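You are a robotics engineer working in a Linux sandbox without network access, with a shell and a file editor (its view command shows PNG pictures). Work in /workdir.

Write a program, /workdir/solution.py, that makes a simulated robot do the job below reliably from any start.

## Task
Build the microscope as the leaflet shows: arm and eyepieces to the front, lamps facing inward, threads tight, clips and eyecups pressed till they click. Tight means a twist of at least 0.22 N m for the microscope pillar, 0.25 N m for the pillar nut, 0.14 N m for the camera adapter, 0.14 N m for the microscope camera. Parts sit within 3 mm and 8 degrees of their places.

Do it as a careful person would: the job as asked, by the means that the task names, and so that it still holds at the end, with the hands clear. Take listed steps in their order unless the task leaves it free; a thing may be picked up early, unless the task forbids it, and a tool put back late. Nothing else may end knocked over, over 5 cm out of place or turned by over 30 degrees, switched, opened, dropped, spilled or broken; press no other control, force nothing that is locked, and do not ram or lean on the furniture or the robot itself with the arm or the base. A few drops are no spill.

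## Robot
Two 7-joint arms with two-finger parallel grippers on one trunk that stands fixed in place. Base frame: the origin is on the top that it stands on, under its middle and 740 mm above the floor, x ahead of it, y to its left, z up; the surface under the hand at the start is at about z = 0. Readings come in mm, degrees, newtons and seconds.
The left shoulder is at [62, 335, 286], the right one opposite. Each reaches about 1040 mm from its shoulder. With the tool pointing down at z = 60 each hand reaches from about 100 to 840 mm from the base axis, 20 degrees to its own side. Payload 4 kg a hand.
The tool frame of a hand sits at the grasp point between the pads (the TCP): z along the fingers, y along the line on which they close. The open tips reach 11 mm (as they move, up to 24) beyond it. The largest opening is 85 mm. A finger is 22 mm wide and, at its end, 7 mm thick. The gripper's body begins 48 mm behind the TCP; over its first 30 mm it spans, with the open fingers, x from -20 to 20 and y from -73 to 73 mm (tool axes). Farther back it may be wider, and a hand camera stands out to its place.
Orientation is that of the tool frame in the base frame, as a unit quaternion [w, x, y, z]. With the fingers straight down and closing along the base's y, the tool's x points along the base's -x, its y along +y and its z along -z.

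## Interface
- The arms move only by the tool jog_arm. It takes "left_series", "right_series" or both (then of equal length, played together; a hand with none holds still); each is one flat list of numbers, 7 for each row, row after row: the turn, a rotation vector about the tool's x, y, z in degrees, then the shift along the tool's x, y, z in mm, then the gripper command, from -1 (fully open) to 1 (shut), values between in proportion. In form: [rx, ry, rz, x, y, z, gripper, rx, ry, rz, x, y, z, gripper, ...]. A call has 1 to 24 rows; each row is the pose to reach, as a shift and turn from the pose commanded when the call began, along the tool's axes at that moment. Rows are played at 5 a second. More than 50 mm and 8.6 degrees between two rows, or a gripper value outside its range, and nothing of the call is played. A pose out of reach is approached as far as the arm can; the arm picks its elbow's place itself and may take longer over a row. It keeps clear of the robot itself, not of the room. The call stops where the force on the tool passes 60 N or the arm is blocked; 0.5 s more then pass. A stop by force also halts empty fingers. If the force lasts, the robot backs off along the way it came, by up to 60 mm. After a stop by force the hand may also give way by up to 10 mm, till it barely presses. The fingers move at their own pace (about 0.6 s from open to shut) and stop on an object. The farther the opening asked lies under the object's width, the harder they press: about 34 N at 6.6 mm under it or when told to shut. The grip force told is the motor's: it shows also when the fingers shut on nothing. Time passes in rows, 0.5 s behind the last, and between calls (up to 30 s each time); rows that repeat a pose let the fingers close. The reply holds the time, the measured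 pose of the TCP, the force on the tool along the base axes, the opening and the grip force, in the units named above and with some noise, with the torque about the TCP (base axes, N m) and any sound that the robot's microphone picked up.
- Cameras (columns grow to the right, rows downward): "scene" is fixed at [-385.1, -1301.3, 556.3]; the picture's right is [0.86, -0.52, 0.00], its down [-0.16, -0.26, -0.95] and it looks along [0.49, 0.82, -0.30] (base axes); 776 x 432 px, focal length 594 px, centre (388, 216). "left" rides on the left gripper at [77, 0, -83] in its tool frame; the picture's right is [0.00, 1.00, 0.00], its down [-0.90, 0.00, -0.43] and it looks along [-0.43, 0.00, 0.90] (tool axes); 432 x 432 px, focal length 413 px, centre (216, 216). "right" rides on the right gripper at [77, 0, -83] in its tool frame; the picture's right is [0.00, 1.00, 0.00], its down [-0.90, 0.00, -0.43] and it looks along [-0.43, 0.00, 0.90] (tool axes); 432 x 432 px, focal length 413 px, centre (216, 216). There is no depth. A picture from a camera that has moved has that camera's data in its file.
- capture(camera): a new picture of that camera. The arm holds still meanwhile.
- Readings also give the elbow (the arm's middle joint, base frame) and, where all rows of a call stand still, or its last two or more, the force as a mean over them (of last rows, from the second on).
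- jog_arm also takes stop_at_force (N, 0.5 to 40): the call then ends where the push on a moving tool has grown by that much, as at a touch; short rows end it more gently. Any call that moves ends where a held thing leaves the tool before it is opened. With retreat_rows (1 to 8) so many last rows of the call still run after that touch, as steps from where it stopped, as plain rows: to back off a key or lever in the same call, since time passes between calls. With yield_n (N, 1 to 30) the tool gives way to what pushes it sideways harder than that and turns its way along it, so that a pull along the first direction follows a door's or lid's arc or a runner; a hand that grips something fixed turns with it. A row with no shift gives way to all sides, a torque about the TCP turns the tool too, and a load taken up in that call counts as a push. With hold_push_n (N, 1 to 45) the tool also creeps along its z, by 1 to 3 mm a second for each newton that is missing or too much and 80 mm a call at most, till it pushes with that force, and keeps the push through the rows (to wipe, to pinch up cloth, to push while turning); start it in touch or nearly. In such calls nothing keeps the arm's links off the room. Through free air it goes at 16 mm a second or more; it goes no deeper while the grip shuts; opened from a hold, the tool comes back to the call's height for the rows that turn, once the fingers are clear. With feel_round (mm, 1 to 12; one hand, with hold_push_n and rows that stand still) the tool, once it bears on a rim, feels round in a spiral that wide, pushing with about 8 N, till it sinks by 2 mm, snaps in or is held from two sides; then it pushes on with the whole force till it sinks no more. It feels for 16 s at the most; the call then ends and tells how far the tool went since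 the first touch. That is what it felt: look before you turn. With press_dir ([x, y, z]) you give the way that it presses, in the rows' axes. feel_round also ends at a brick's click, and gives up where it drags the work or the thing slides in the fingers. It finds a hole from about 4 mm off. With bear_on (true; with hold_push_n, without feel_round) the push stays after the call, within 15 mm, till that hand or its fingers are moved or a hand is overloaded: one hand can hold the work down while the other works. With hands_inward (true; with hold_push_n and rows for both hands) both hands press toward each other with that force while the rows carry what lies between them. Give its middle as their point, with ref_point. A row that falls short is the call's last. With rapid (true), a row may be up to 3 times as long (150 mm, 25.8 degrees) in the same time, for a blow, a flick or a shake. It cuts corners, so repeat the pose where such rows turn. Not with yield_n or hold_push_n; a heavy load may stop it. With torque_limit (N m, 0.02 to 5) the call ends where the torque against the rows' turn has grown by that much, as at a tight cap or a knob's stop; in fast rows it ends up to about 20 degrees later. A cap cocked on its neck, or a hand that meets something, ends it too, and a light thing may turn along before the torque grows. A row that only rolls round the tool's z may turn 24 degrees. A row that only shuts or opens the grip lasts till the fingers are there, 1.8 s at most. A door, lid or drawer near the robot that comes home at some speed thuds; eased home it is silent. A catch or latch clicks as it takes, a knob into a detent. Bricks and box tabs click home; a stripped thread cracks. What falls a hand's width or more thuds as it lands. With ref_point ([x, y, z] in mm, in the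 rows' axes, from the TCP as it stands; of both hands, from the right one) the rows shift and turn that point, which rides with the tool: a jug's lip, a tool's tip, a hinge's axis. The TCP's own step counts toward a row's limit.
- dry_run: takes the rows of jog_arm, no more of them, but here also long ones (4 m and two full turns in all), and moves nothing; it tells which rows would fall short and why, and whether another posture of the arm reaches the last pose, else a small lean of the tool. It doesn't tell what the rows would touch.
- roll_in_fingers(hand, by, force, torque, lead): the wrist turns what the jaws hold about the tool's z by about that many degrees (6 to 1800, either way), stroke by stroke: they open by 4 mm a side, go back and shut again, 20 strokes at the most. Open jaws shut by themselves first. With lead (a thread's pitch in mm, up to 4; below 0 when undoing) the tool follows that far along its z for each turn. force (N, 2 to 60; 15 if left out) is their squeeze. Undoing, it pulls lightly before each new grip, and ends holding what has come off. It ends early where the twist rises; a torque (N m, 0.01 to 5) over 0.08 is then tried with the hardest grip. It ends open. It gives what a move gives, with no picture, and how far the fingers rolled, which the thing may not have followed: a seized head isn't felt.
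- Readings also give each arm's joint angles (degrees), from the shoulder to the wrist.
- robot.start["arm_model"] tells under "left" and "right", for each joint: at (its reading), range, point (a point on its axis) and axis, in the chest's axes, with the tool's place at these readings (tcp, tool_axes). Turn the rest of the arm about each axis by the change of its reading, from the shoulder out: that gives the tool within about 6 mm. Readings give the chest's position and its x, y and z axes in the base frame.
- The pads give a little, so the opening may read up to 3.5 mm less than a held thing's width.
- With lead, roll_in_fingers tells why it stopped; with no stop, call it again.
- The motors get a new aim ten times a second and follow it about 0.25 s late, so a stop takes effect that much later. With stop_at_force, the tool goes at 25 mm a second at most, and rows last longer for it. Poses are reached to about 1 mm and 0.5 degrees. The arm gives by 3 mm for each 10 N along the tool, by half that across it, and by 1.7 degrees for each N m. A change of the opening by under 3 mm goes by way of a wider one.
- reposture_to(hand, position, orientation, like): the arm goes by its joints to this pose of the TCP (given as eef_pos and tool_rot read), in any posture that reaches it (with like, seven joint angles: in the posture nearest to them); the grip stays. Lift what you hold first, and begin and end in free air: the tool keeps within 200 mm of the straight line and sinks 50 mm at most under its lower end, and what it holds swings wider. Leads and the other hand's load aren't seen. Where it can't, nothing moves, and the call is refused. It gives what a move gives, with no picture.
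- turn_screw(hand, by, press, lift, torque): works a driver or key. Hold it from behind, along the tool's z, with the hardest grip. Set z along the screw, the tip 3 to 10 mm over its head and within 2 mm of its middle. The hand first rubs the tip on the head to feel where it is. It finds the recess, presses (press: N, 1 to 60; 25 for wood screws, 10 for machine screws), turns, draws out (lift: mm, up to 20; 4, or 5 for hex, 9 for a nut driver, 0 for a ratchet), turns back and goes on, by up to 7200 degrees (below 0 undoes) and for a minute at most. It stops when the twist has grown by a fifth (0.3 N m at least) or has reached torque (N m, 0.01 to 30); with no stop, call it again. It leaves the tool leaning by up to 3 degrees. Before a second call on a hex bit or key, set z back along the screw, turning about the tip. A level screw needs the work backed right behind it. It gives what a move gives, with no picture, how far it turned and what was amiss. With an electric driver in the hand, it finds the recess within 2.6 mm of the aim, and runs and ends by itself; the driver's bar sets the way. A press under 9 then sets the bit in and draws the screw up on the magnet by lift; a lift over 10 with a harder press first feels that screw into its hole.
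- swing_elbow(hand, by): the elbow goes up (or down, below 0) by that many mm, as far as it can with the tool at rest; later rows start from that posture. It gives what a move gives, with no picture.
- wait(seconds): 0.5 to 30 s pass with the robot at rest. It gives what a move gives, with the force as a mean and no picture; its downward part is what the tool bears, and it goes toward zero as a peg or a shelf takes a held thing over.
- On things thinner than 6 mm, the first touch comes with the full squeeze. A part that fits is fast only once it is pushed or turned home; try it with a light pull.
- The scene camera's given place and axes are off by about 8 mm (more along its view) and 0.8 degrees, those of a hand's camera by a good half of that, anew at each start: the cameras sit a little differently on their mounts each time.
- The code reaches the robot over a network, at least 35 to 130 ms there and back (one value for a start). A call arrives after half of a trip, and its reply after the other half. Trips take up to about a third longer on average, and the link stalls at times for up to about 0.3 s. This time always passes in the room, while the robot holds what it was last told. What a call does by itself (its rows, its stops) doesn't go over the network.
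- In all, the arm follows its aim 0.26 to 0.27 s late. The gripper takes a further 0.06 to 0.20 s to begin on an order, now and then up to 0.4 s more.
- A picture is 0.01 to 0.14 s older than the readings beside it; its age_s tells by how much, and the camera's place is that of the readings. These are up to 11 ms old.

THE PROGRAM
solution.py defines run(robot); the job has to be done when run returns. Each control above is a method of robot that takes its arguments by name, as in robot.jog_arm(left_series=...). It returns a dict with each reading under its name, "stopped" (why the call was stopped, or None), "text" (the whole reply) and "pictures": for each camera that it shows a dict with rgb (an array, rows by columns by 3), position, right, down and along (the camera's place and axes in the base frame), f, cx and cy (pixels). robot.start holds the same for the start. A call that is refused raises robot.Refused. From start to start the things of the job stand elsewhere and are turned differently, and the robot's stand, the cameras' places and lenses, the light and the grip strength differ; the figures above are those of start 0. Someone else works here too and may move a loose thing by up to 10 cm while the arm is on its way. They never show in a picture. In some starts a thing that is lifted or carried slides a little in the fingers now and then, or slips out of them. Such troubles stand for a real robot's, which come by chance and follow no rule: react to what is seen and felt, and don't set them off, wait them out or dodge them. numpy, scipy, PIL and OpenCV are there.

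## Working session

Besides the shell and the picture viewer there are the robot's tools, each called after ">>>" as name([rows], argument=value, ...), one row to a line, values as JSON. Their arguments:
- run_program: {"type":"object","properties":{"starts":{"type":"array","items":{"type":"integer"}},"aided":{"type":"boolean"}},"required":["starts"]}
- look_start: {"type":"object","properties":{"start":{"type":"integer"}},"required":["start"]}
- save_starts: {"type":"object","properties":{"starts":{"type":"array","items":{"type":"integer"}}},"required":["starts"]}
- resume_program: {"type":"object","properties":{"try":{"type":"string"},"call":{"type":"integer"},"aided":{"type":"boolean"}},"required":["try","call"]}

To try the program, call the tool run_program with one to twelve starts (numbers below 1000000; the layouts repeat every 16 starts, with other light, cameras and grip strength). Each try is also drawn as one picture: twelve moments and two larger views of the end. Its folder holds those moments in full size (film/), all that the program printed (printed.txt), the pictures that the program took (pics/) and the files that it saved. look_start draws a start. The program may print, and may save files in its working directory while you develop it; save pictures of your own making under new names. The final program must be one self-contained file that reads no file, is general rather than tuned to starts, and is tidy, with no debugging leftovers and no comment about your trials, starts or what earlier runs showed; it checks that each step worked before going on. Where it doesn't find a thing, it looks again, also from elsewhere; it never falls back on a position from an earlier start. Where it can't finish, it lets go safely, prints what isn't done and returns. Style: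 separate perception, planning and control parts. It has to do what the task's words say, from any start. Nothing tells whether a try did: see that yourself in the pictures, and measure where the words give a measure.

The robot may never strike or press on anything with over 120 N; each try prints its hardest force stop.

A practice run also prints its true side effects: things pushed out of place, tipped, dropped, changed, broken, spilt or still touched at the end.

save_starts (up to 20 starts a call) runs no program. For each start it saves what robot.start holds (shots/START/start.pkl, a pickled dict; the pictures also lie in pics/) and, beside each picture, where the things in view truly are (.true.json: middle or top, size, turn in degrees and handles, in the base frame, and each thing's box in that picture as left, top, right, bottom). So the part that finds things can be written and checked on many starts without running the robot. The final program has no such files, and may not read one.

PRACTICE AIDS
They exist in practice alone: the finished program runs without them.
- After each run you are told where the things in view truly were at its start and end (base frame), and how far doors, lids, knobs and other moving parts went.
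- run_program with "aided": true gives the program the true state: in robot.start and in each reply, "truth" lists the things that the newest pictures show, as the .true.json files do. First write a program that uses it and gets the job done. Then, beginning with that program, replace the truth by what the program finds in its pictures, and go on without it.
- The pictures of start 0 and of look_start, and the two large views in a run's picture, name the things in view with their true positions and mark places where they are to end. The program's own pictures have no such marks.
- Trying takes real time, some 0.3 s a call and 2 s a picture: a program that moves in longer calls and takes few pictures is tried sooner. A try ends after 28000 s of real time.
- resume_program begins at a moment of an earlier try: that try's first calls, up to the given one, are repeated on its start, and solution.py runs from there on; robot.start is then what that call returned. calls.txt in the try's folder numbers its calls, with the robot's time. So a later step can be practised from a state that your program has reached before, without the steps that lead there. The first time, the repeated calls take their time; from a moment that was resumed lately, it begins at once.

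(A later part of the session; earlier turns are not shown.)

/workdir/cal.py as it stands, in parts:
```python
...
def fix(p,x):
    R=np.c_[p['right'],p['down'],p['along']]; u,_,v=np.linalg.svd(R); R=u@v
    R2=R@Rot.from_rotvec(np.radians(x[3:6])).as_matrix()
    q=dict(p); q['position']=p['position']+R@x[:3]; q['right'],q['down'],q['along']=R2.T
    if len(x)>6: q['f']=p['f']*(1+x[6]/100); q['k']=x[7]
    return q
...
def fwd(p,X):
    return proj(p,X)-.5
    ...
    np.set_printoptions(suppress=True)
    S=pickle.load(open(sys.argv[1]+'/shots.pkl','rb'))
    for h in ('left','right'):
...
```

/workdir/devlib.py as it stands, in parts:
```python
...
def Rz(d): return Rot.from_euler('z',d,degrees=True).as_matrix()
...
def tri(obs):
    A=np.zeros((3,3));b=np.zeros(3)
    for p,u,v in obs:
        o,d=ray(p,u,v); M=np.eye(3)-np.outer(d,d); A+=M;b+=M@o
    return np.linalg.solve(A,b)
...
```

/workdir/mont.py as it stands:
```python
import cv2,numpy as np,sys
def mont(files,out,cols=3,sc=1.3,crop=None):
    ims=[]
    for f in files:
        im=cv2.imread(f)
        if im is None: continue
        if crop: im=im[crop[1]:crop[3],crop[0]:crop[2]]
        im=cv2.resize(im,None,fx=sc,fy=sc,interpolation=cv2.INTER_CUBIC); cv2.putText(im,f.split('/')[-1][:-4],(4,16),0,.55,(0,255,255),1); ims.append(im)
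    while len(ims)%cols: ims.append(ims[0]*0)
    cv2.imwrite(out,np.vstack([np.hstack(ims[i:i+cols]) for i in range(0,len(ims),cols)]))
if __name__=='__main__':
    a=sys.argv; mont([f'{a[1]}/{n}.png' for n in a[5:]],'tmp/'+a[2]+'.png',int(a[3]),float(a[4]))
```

View /workdir/tmp/a.png

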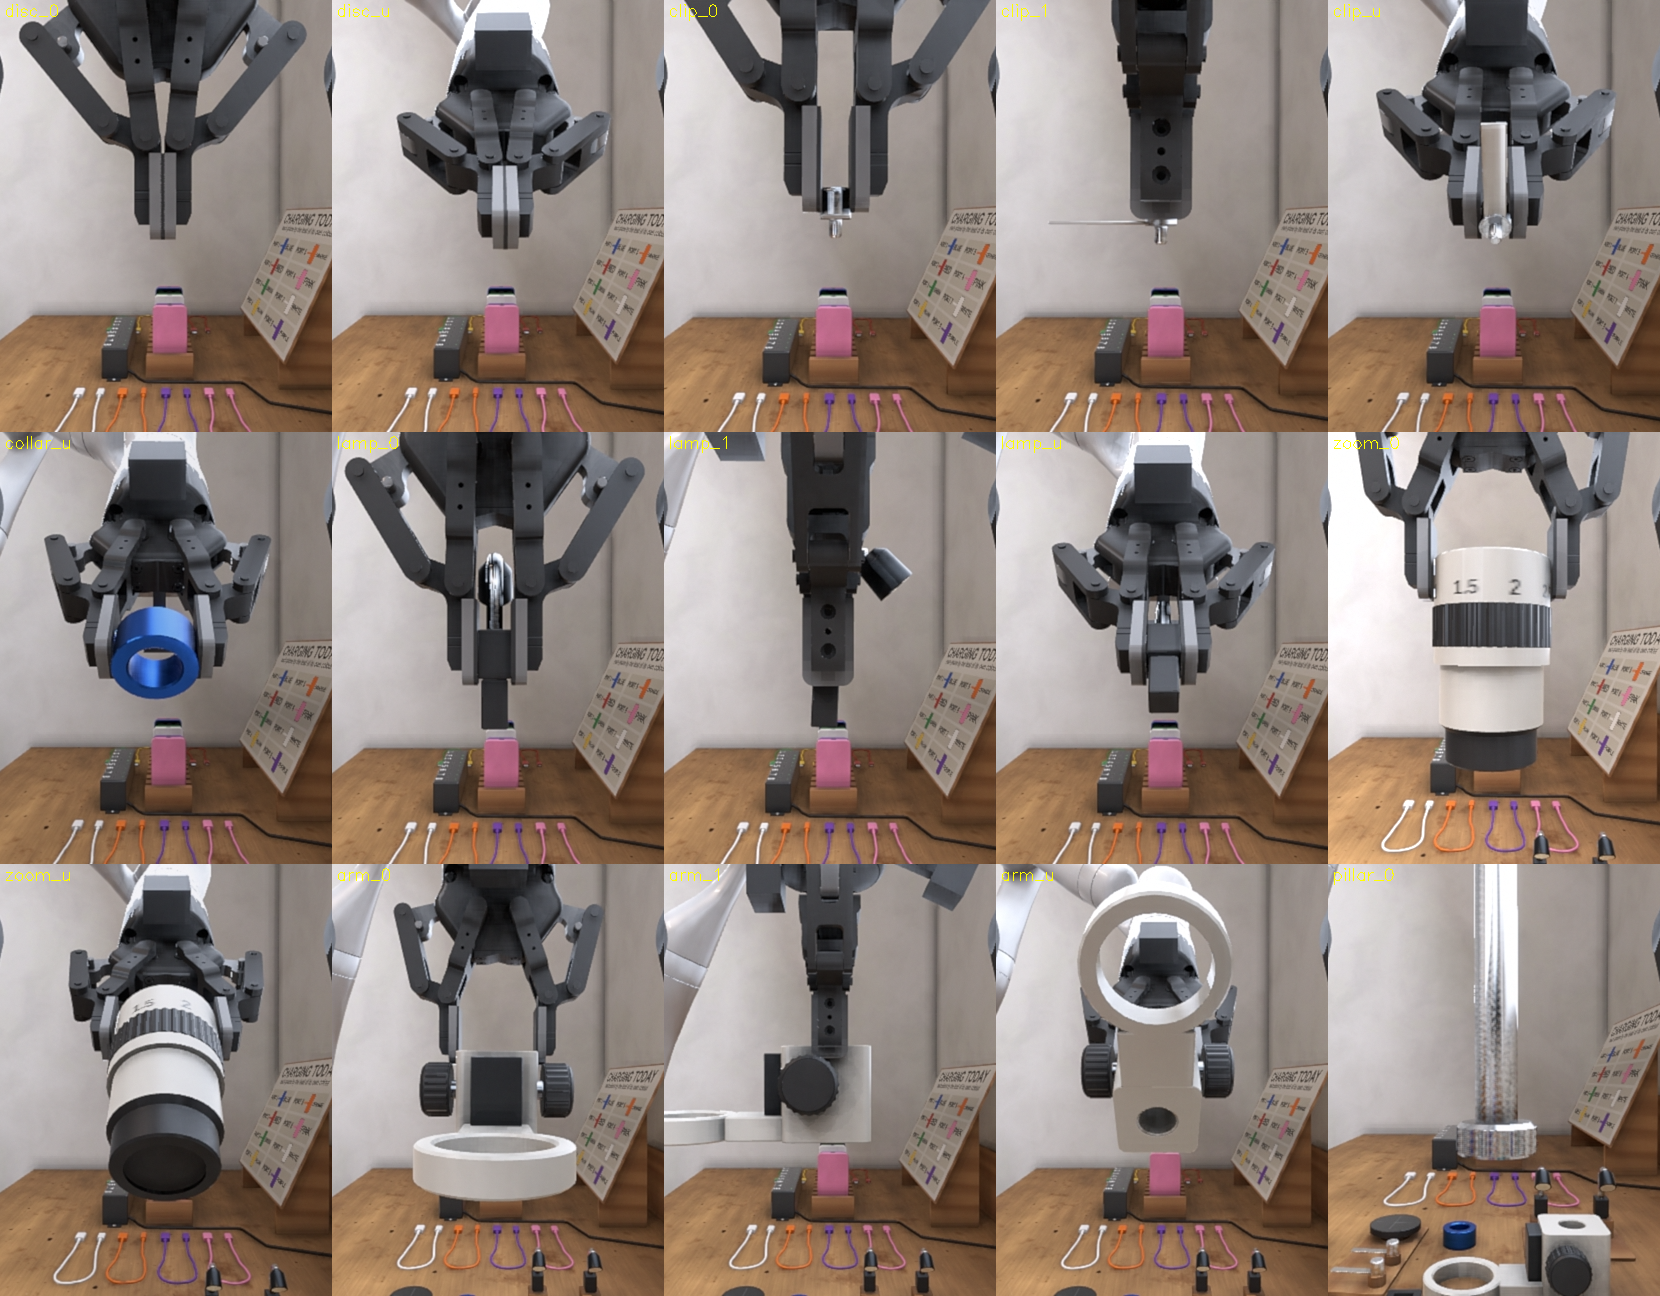

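View /workdir/tmp/b.png

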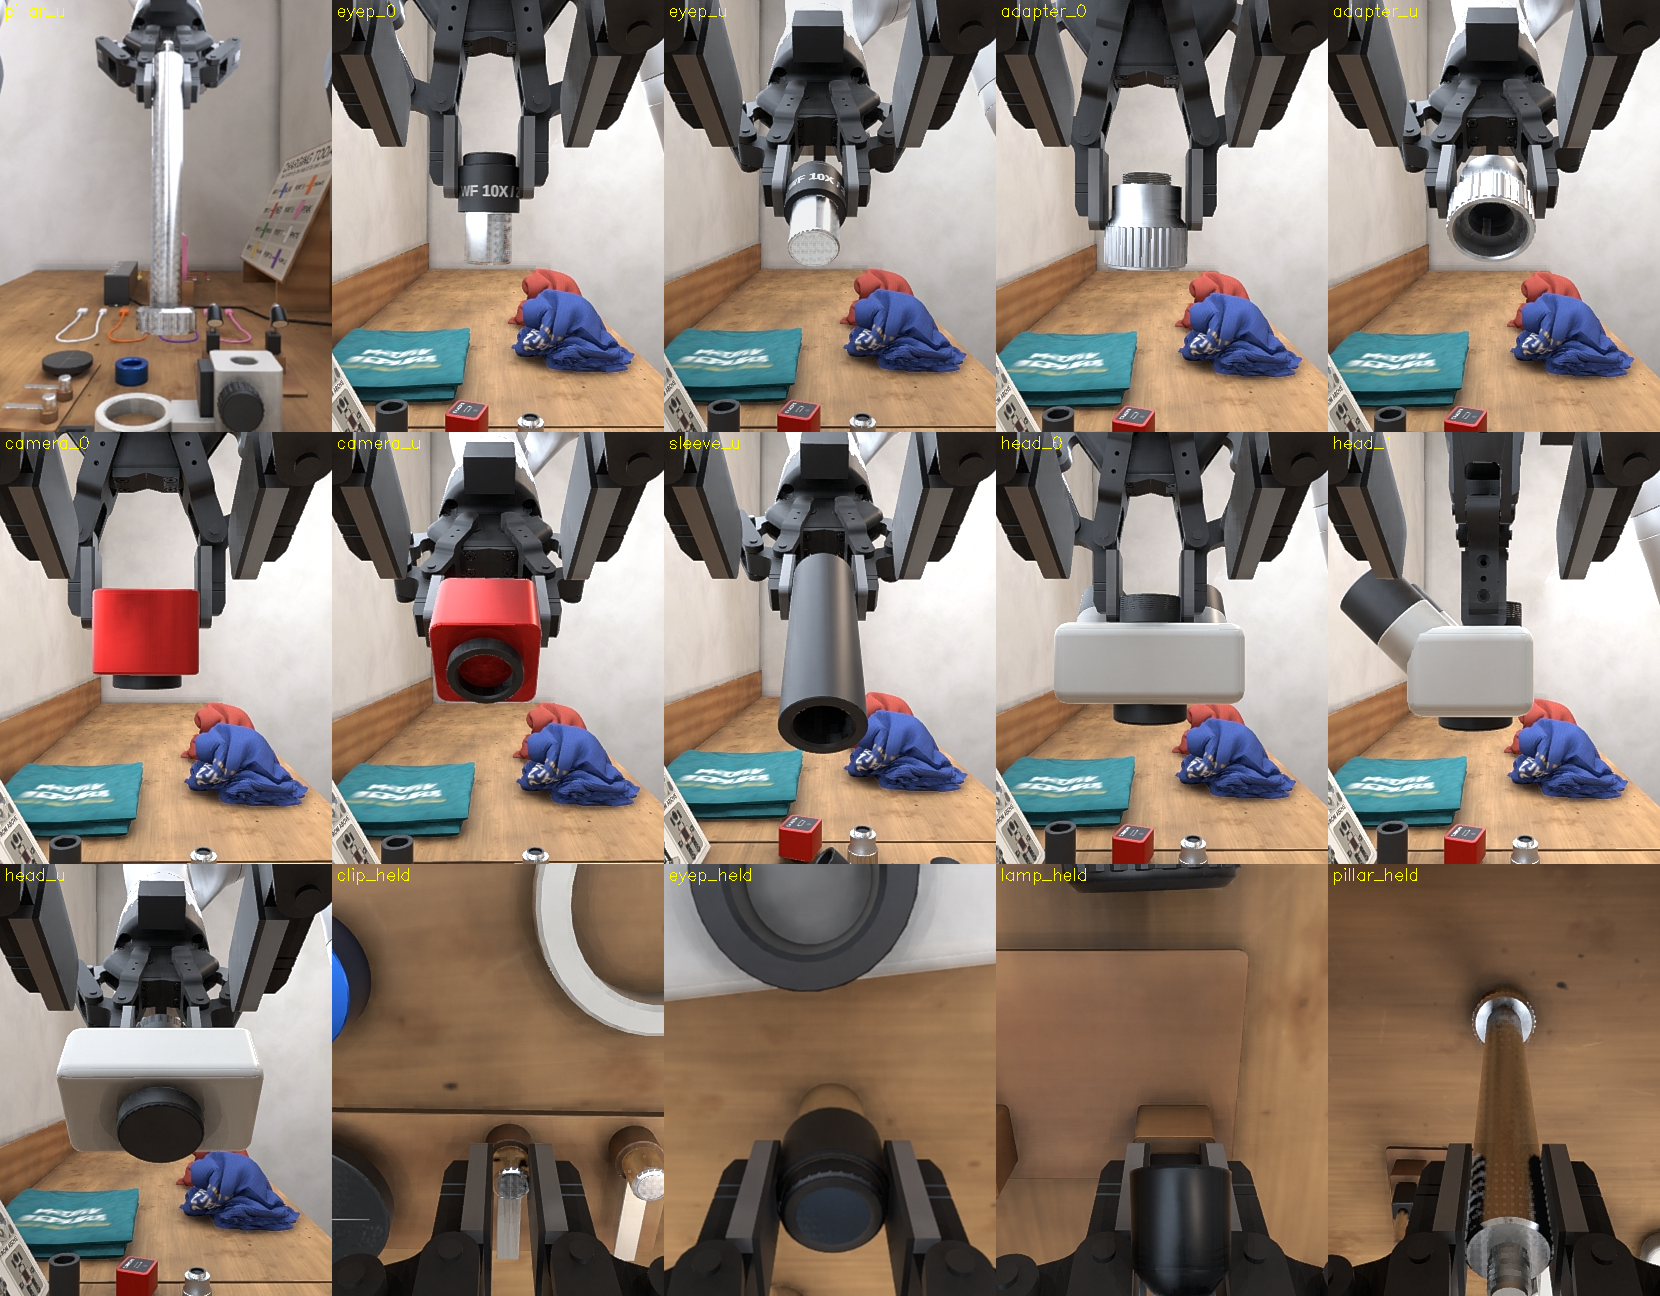

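```bash
cd /workdir
cat > meas.py <<'E'
from cal import *
X2={'left':[-2.5,-3.8,1.2,.05,-.51,-.22],'right':[-.2,-.75,10.7,.17,-.06,-.12]}
def rect(p,o,ex,ey,xr,yr,sc,label='',gain=1.0):
    xs=np.arange(xr[0],xr[1],1/sc); ys=np.arange(yr[1],yr[0],-1/sc); X,Y=np.meshgrid(xs,ys)
    uv=fwd(p,np.array(o)+X[...,None]*ex+Y[...,None]*ey).astype(np.float32)
    im=cv2.remap(p['rgb'][...,::-1].copy(),uv[...,0],uv[...,1],cv2.INTER_CUBIC); im=(255*(im/255.)**gain).astype(np.uint8); ov=im.copy()
    for x in range(int(np.ceil(xr[0]/10))*10,int(xr[1]),10):
        u=int(round((x-xr[0])*sc)); cv2.line(ov,(u,0),(u,im.shape[0]),(0,255,0),1)
    for y in range(int(np.ceil(yr[0]/10))*10,int(yr[1]),10):
        v=int(round((yr[1]-y)*sc)); cv2.line(ov,(0,v),(im.shape[1],v),(0,255,0),1)
    im=cv2.addWeighted(im,.7,ov,.3,0)
    for x in range(int(np.ceil(xr[0]/10))*10,int(xr[1]),10): cv2.putText(im,str(x),(int((x-xr[0])*sc)-8,im.shape[0]-3),0,.33,(0,0,255),1)
    for y in range(int(np.ceil(yr[0]/10))*10,int(yr[1]),10): cv2.putText(im,str(y),(0,int((yr[1]-y)*sc)+3),0,.33,(0,0,255),1)
    cv2.putText(im,label,(25,14),0,.5,(0,255,255),1); return im
def pack(ims,out,W=1700):
    rows=[];cur=[];w=0
    for im in ims:
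        if w+im.shape[1]>W: rows.append(cur);cur=[];w=0
        cur.append(im);w+=im.shape[1]
    rows.append(cur); R=[]
    for r in rows:
        H=max(i.shape[0] for i in r); a=np.hstack([np.pad(i,((0,H-i.shape[0]),(0,0),(0,0))) for i in r]); R.append(np.pad(a,((0,0),(0,W-a.shape[1]),(0,0))))
    cv2.imwrite(out,np.vstack(R))
def load(run):
    S={s['name']:s for s in pickle.load(open(run+'/shots.pkl','rb'))}
    for s in S.values():
        if s['cam'] in X2: s['p']=fix(s['pic'],X2[s['cam']])
    return S
E
python3 - <<'E'
from meas import *
S=load('runs/009_start2'); ims=[]
for n,xr,yr,sc in [('clip_1',(-14,48),(2,36),8),('clip_0',(-14,14),(2,36),8),('lamp_1',(-42,18),(-2,94),5),('lamp_0',(-18,18),(-2,94),5),('zoom_0',(-36,36),(-6,106),4.5),('eyep_0',(-22,22),(-4,58),6),('adapter_0',(-26,26),(-4,50),6),('camera_0',(-30,30),(-4,50),5),('head_1',(-42,68),(-4,86),5),('pillar_0',(-28,28),(-4,30),5),('arm_1',(-40,85),(-4,68),4)]:
    s=S[n]; p,R=s['other']; o=p-R[:,2]*-s['grasp'][0][2]; ex=s['p']['right']; ex=ex-R[:,2]*(ex@R[:,2]); ex/=np.linalg.norm(ex)
    ims.append(rect(s['p'],o,ex,-R[:,2],xr,yr,sc,n,.8))
pack(ims,'tmp/a.png')
E
```

```text
(no output)
```

View /workdir/tmp/a.png

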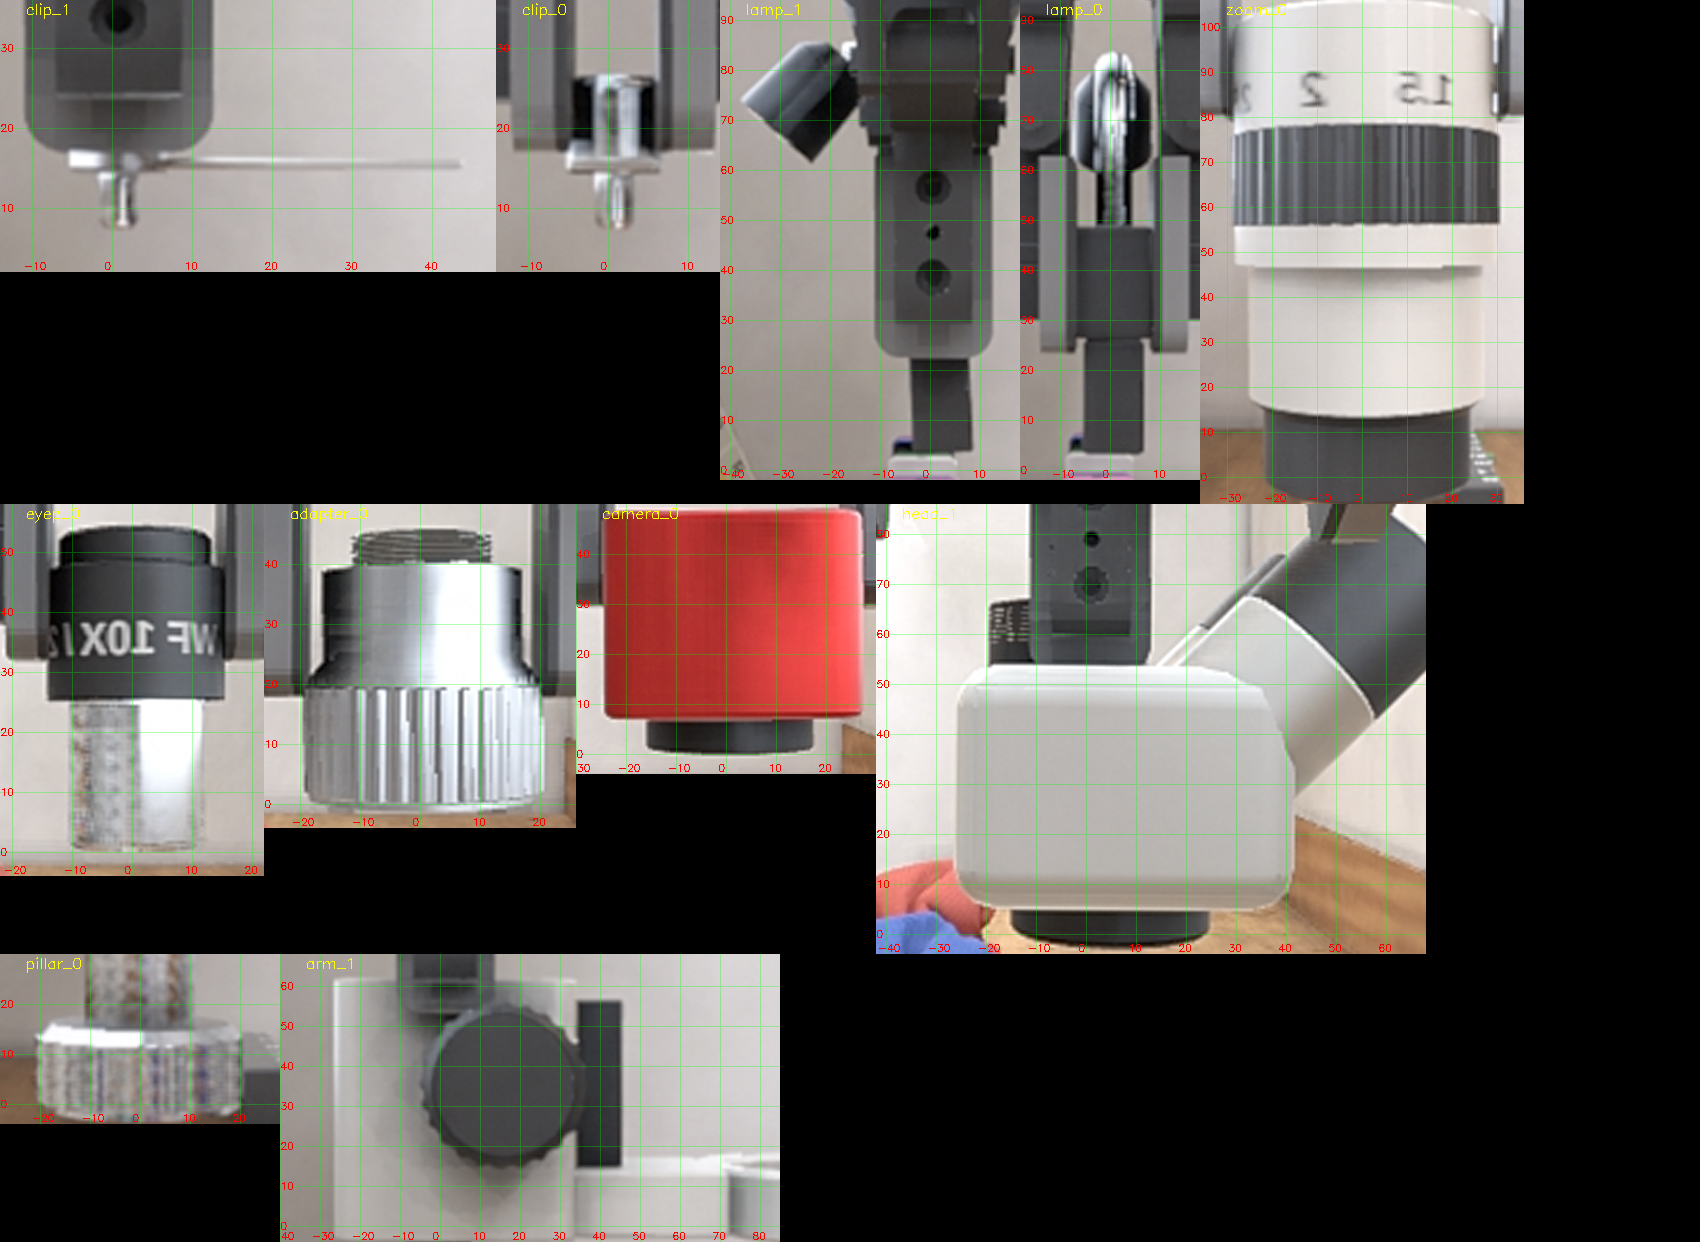

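```bash
cd /workdir; python3 - <<'E'
from meas import *
S=load('runs/008_start2')
def T(name,obs,c,yaw):
    X=tri([(S[n]['p'],u+.0,v+.0) for n,u,v in obs]); print(name,(Rz(yaw).T@(X-[c[0],c[1],0])).round(1))
k=1/1.25
b=lambda n,u,v,i,j:(n,(u-540*i)*k,(v-540*j)*k)
c=(341,-9);y=1
T('stud',[b('base_top',201,186,0,0),b('base_a',752,214,1,0),b('base_b',1291,241,2,0),b('base_c',57,568,0,1)],c,y)
T('boss1',[b('base_top',280,223,0,0),b('base_a',896,275,1,0),b('base_b',1435,278,2,0),b('base_c',259,585,0,1)],c,y)
T('boss2',[b('base_top',227,269,0,0),b('base_a',802,355,1,0),b('base_b',1342,329,2,0),b('base_c',193,719,0,1)],c,y)
T('ring',[b('base_top',302,301,0,0),b('base_a',928,401,1,0),b('base_c',354,713,0,1)],c,y)
T('sock',[b('base_top',212,381,0,0),b('base_b',1327,444,2,0),b('base_c',244,909,0,1)],c,y)
ims=[]
R=Rz(1)
ims.append(rect(S['base_top']['p'],[341,-9,18],R[:,0],R[:,1],(-112,112),(-98,98),3.5,'base z18'))
ims.append(rect(S['arm_top']['p'],[447,151,60],np.eye(3)[0],np.eye(3)[1],(-50,40),(-50,50),4,'arm z60'))
ims.append(rect(S['arm_top']['p'],[447,151,15],np.eye(3)[0],np.eye(3)[1],(-135,-20),(-50,50),4,'arm z15'))
R=Rz(-2); ims.append(rect(S['lamp_top']['p'],[470,277,3],R[:,0],R[:,1],(-65,65),(-70,25),3.5,'rack z3'))
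R=Rz(-5); ims.append(rect(S['clip_b']['p'],[279,197,3],R[:,0],R[:,1],(-60,25),(-65,110),2.5,'rack z3'))
S=load('runs/009_start2')
for n,xr,yr,sc in [('arm_1',(-100,100),(-30,130),2.3),('arm_0',(-80,80),(-30,130),2.3)]:
    s=S[n]; p,R=s['other']; ims.append(rect(s['p'],p,R[:,0] if n=='arm_1' else R[:,1],-R[:,2],xr,yr,sc,n,.6))
pack(ims,'tmp/a.png')
E
```

```text
stud [73.9  0.  33.1]
boss1 [ 25.4 -22.2  27.4]
boss2 [25.1 21.8 27.6]
ring [-21.2  -1.2  19.4]
sock [-20.2  71.3  41.9]
```

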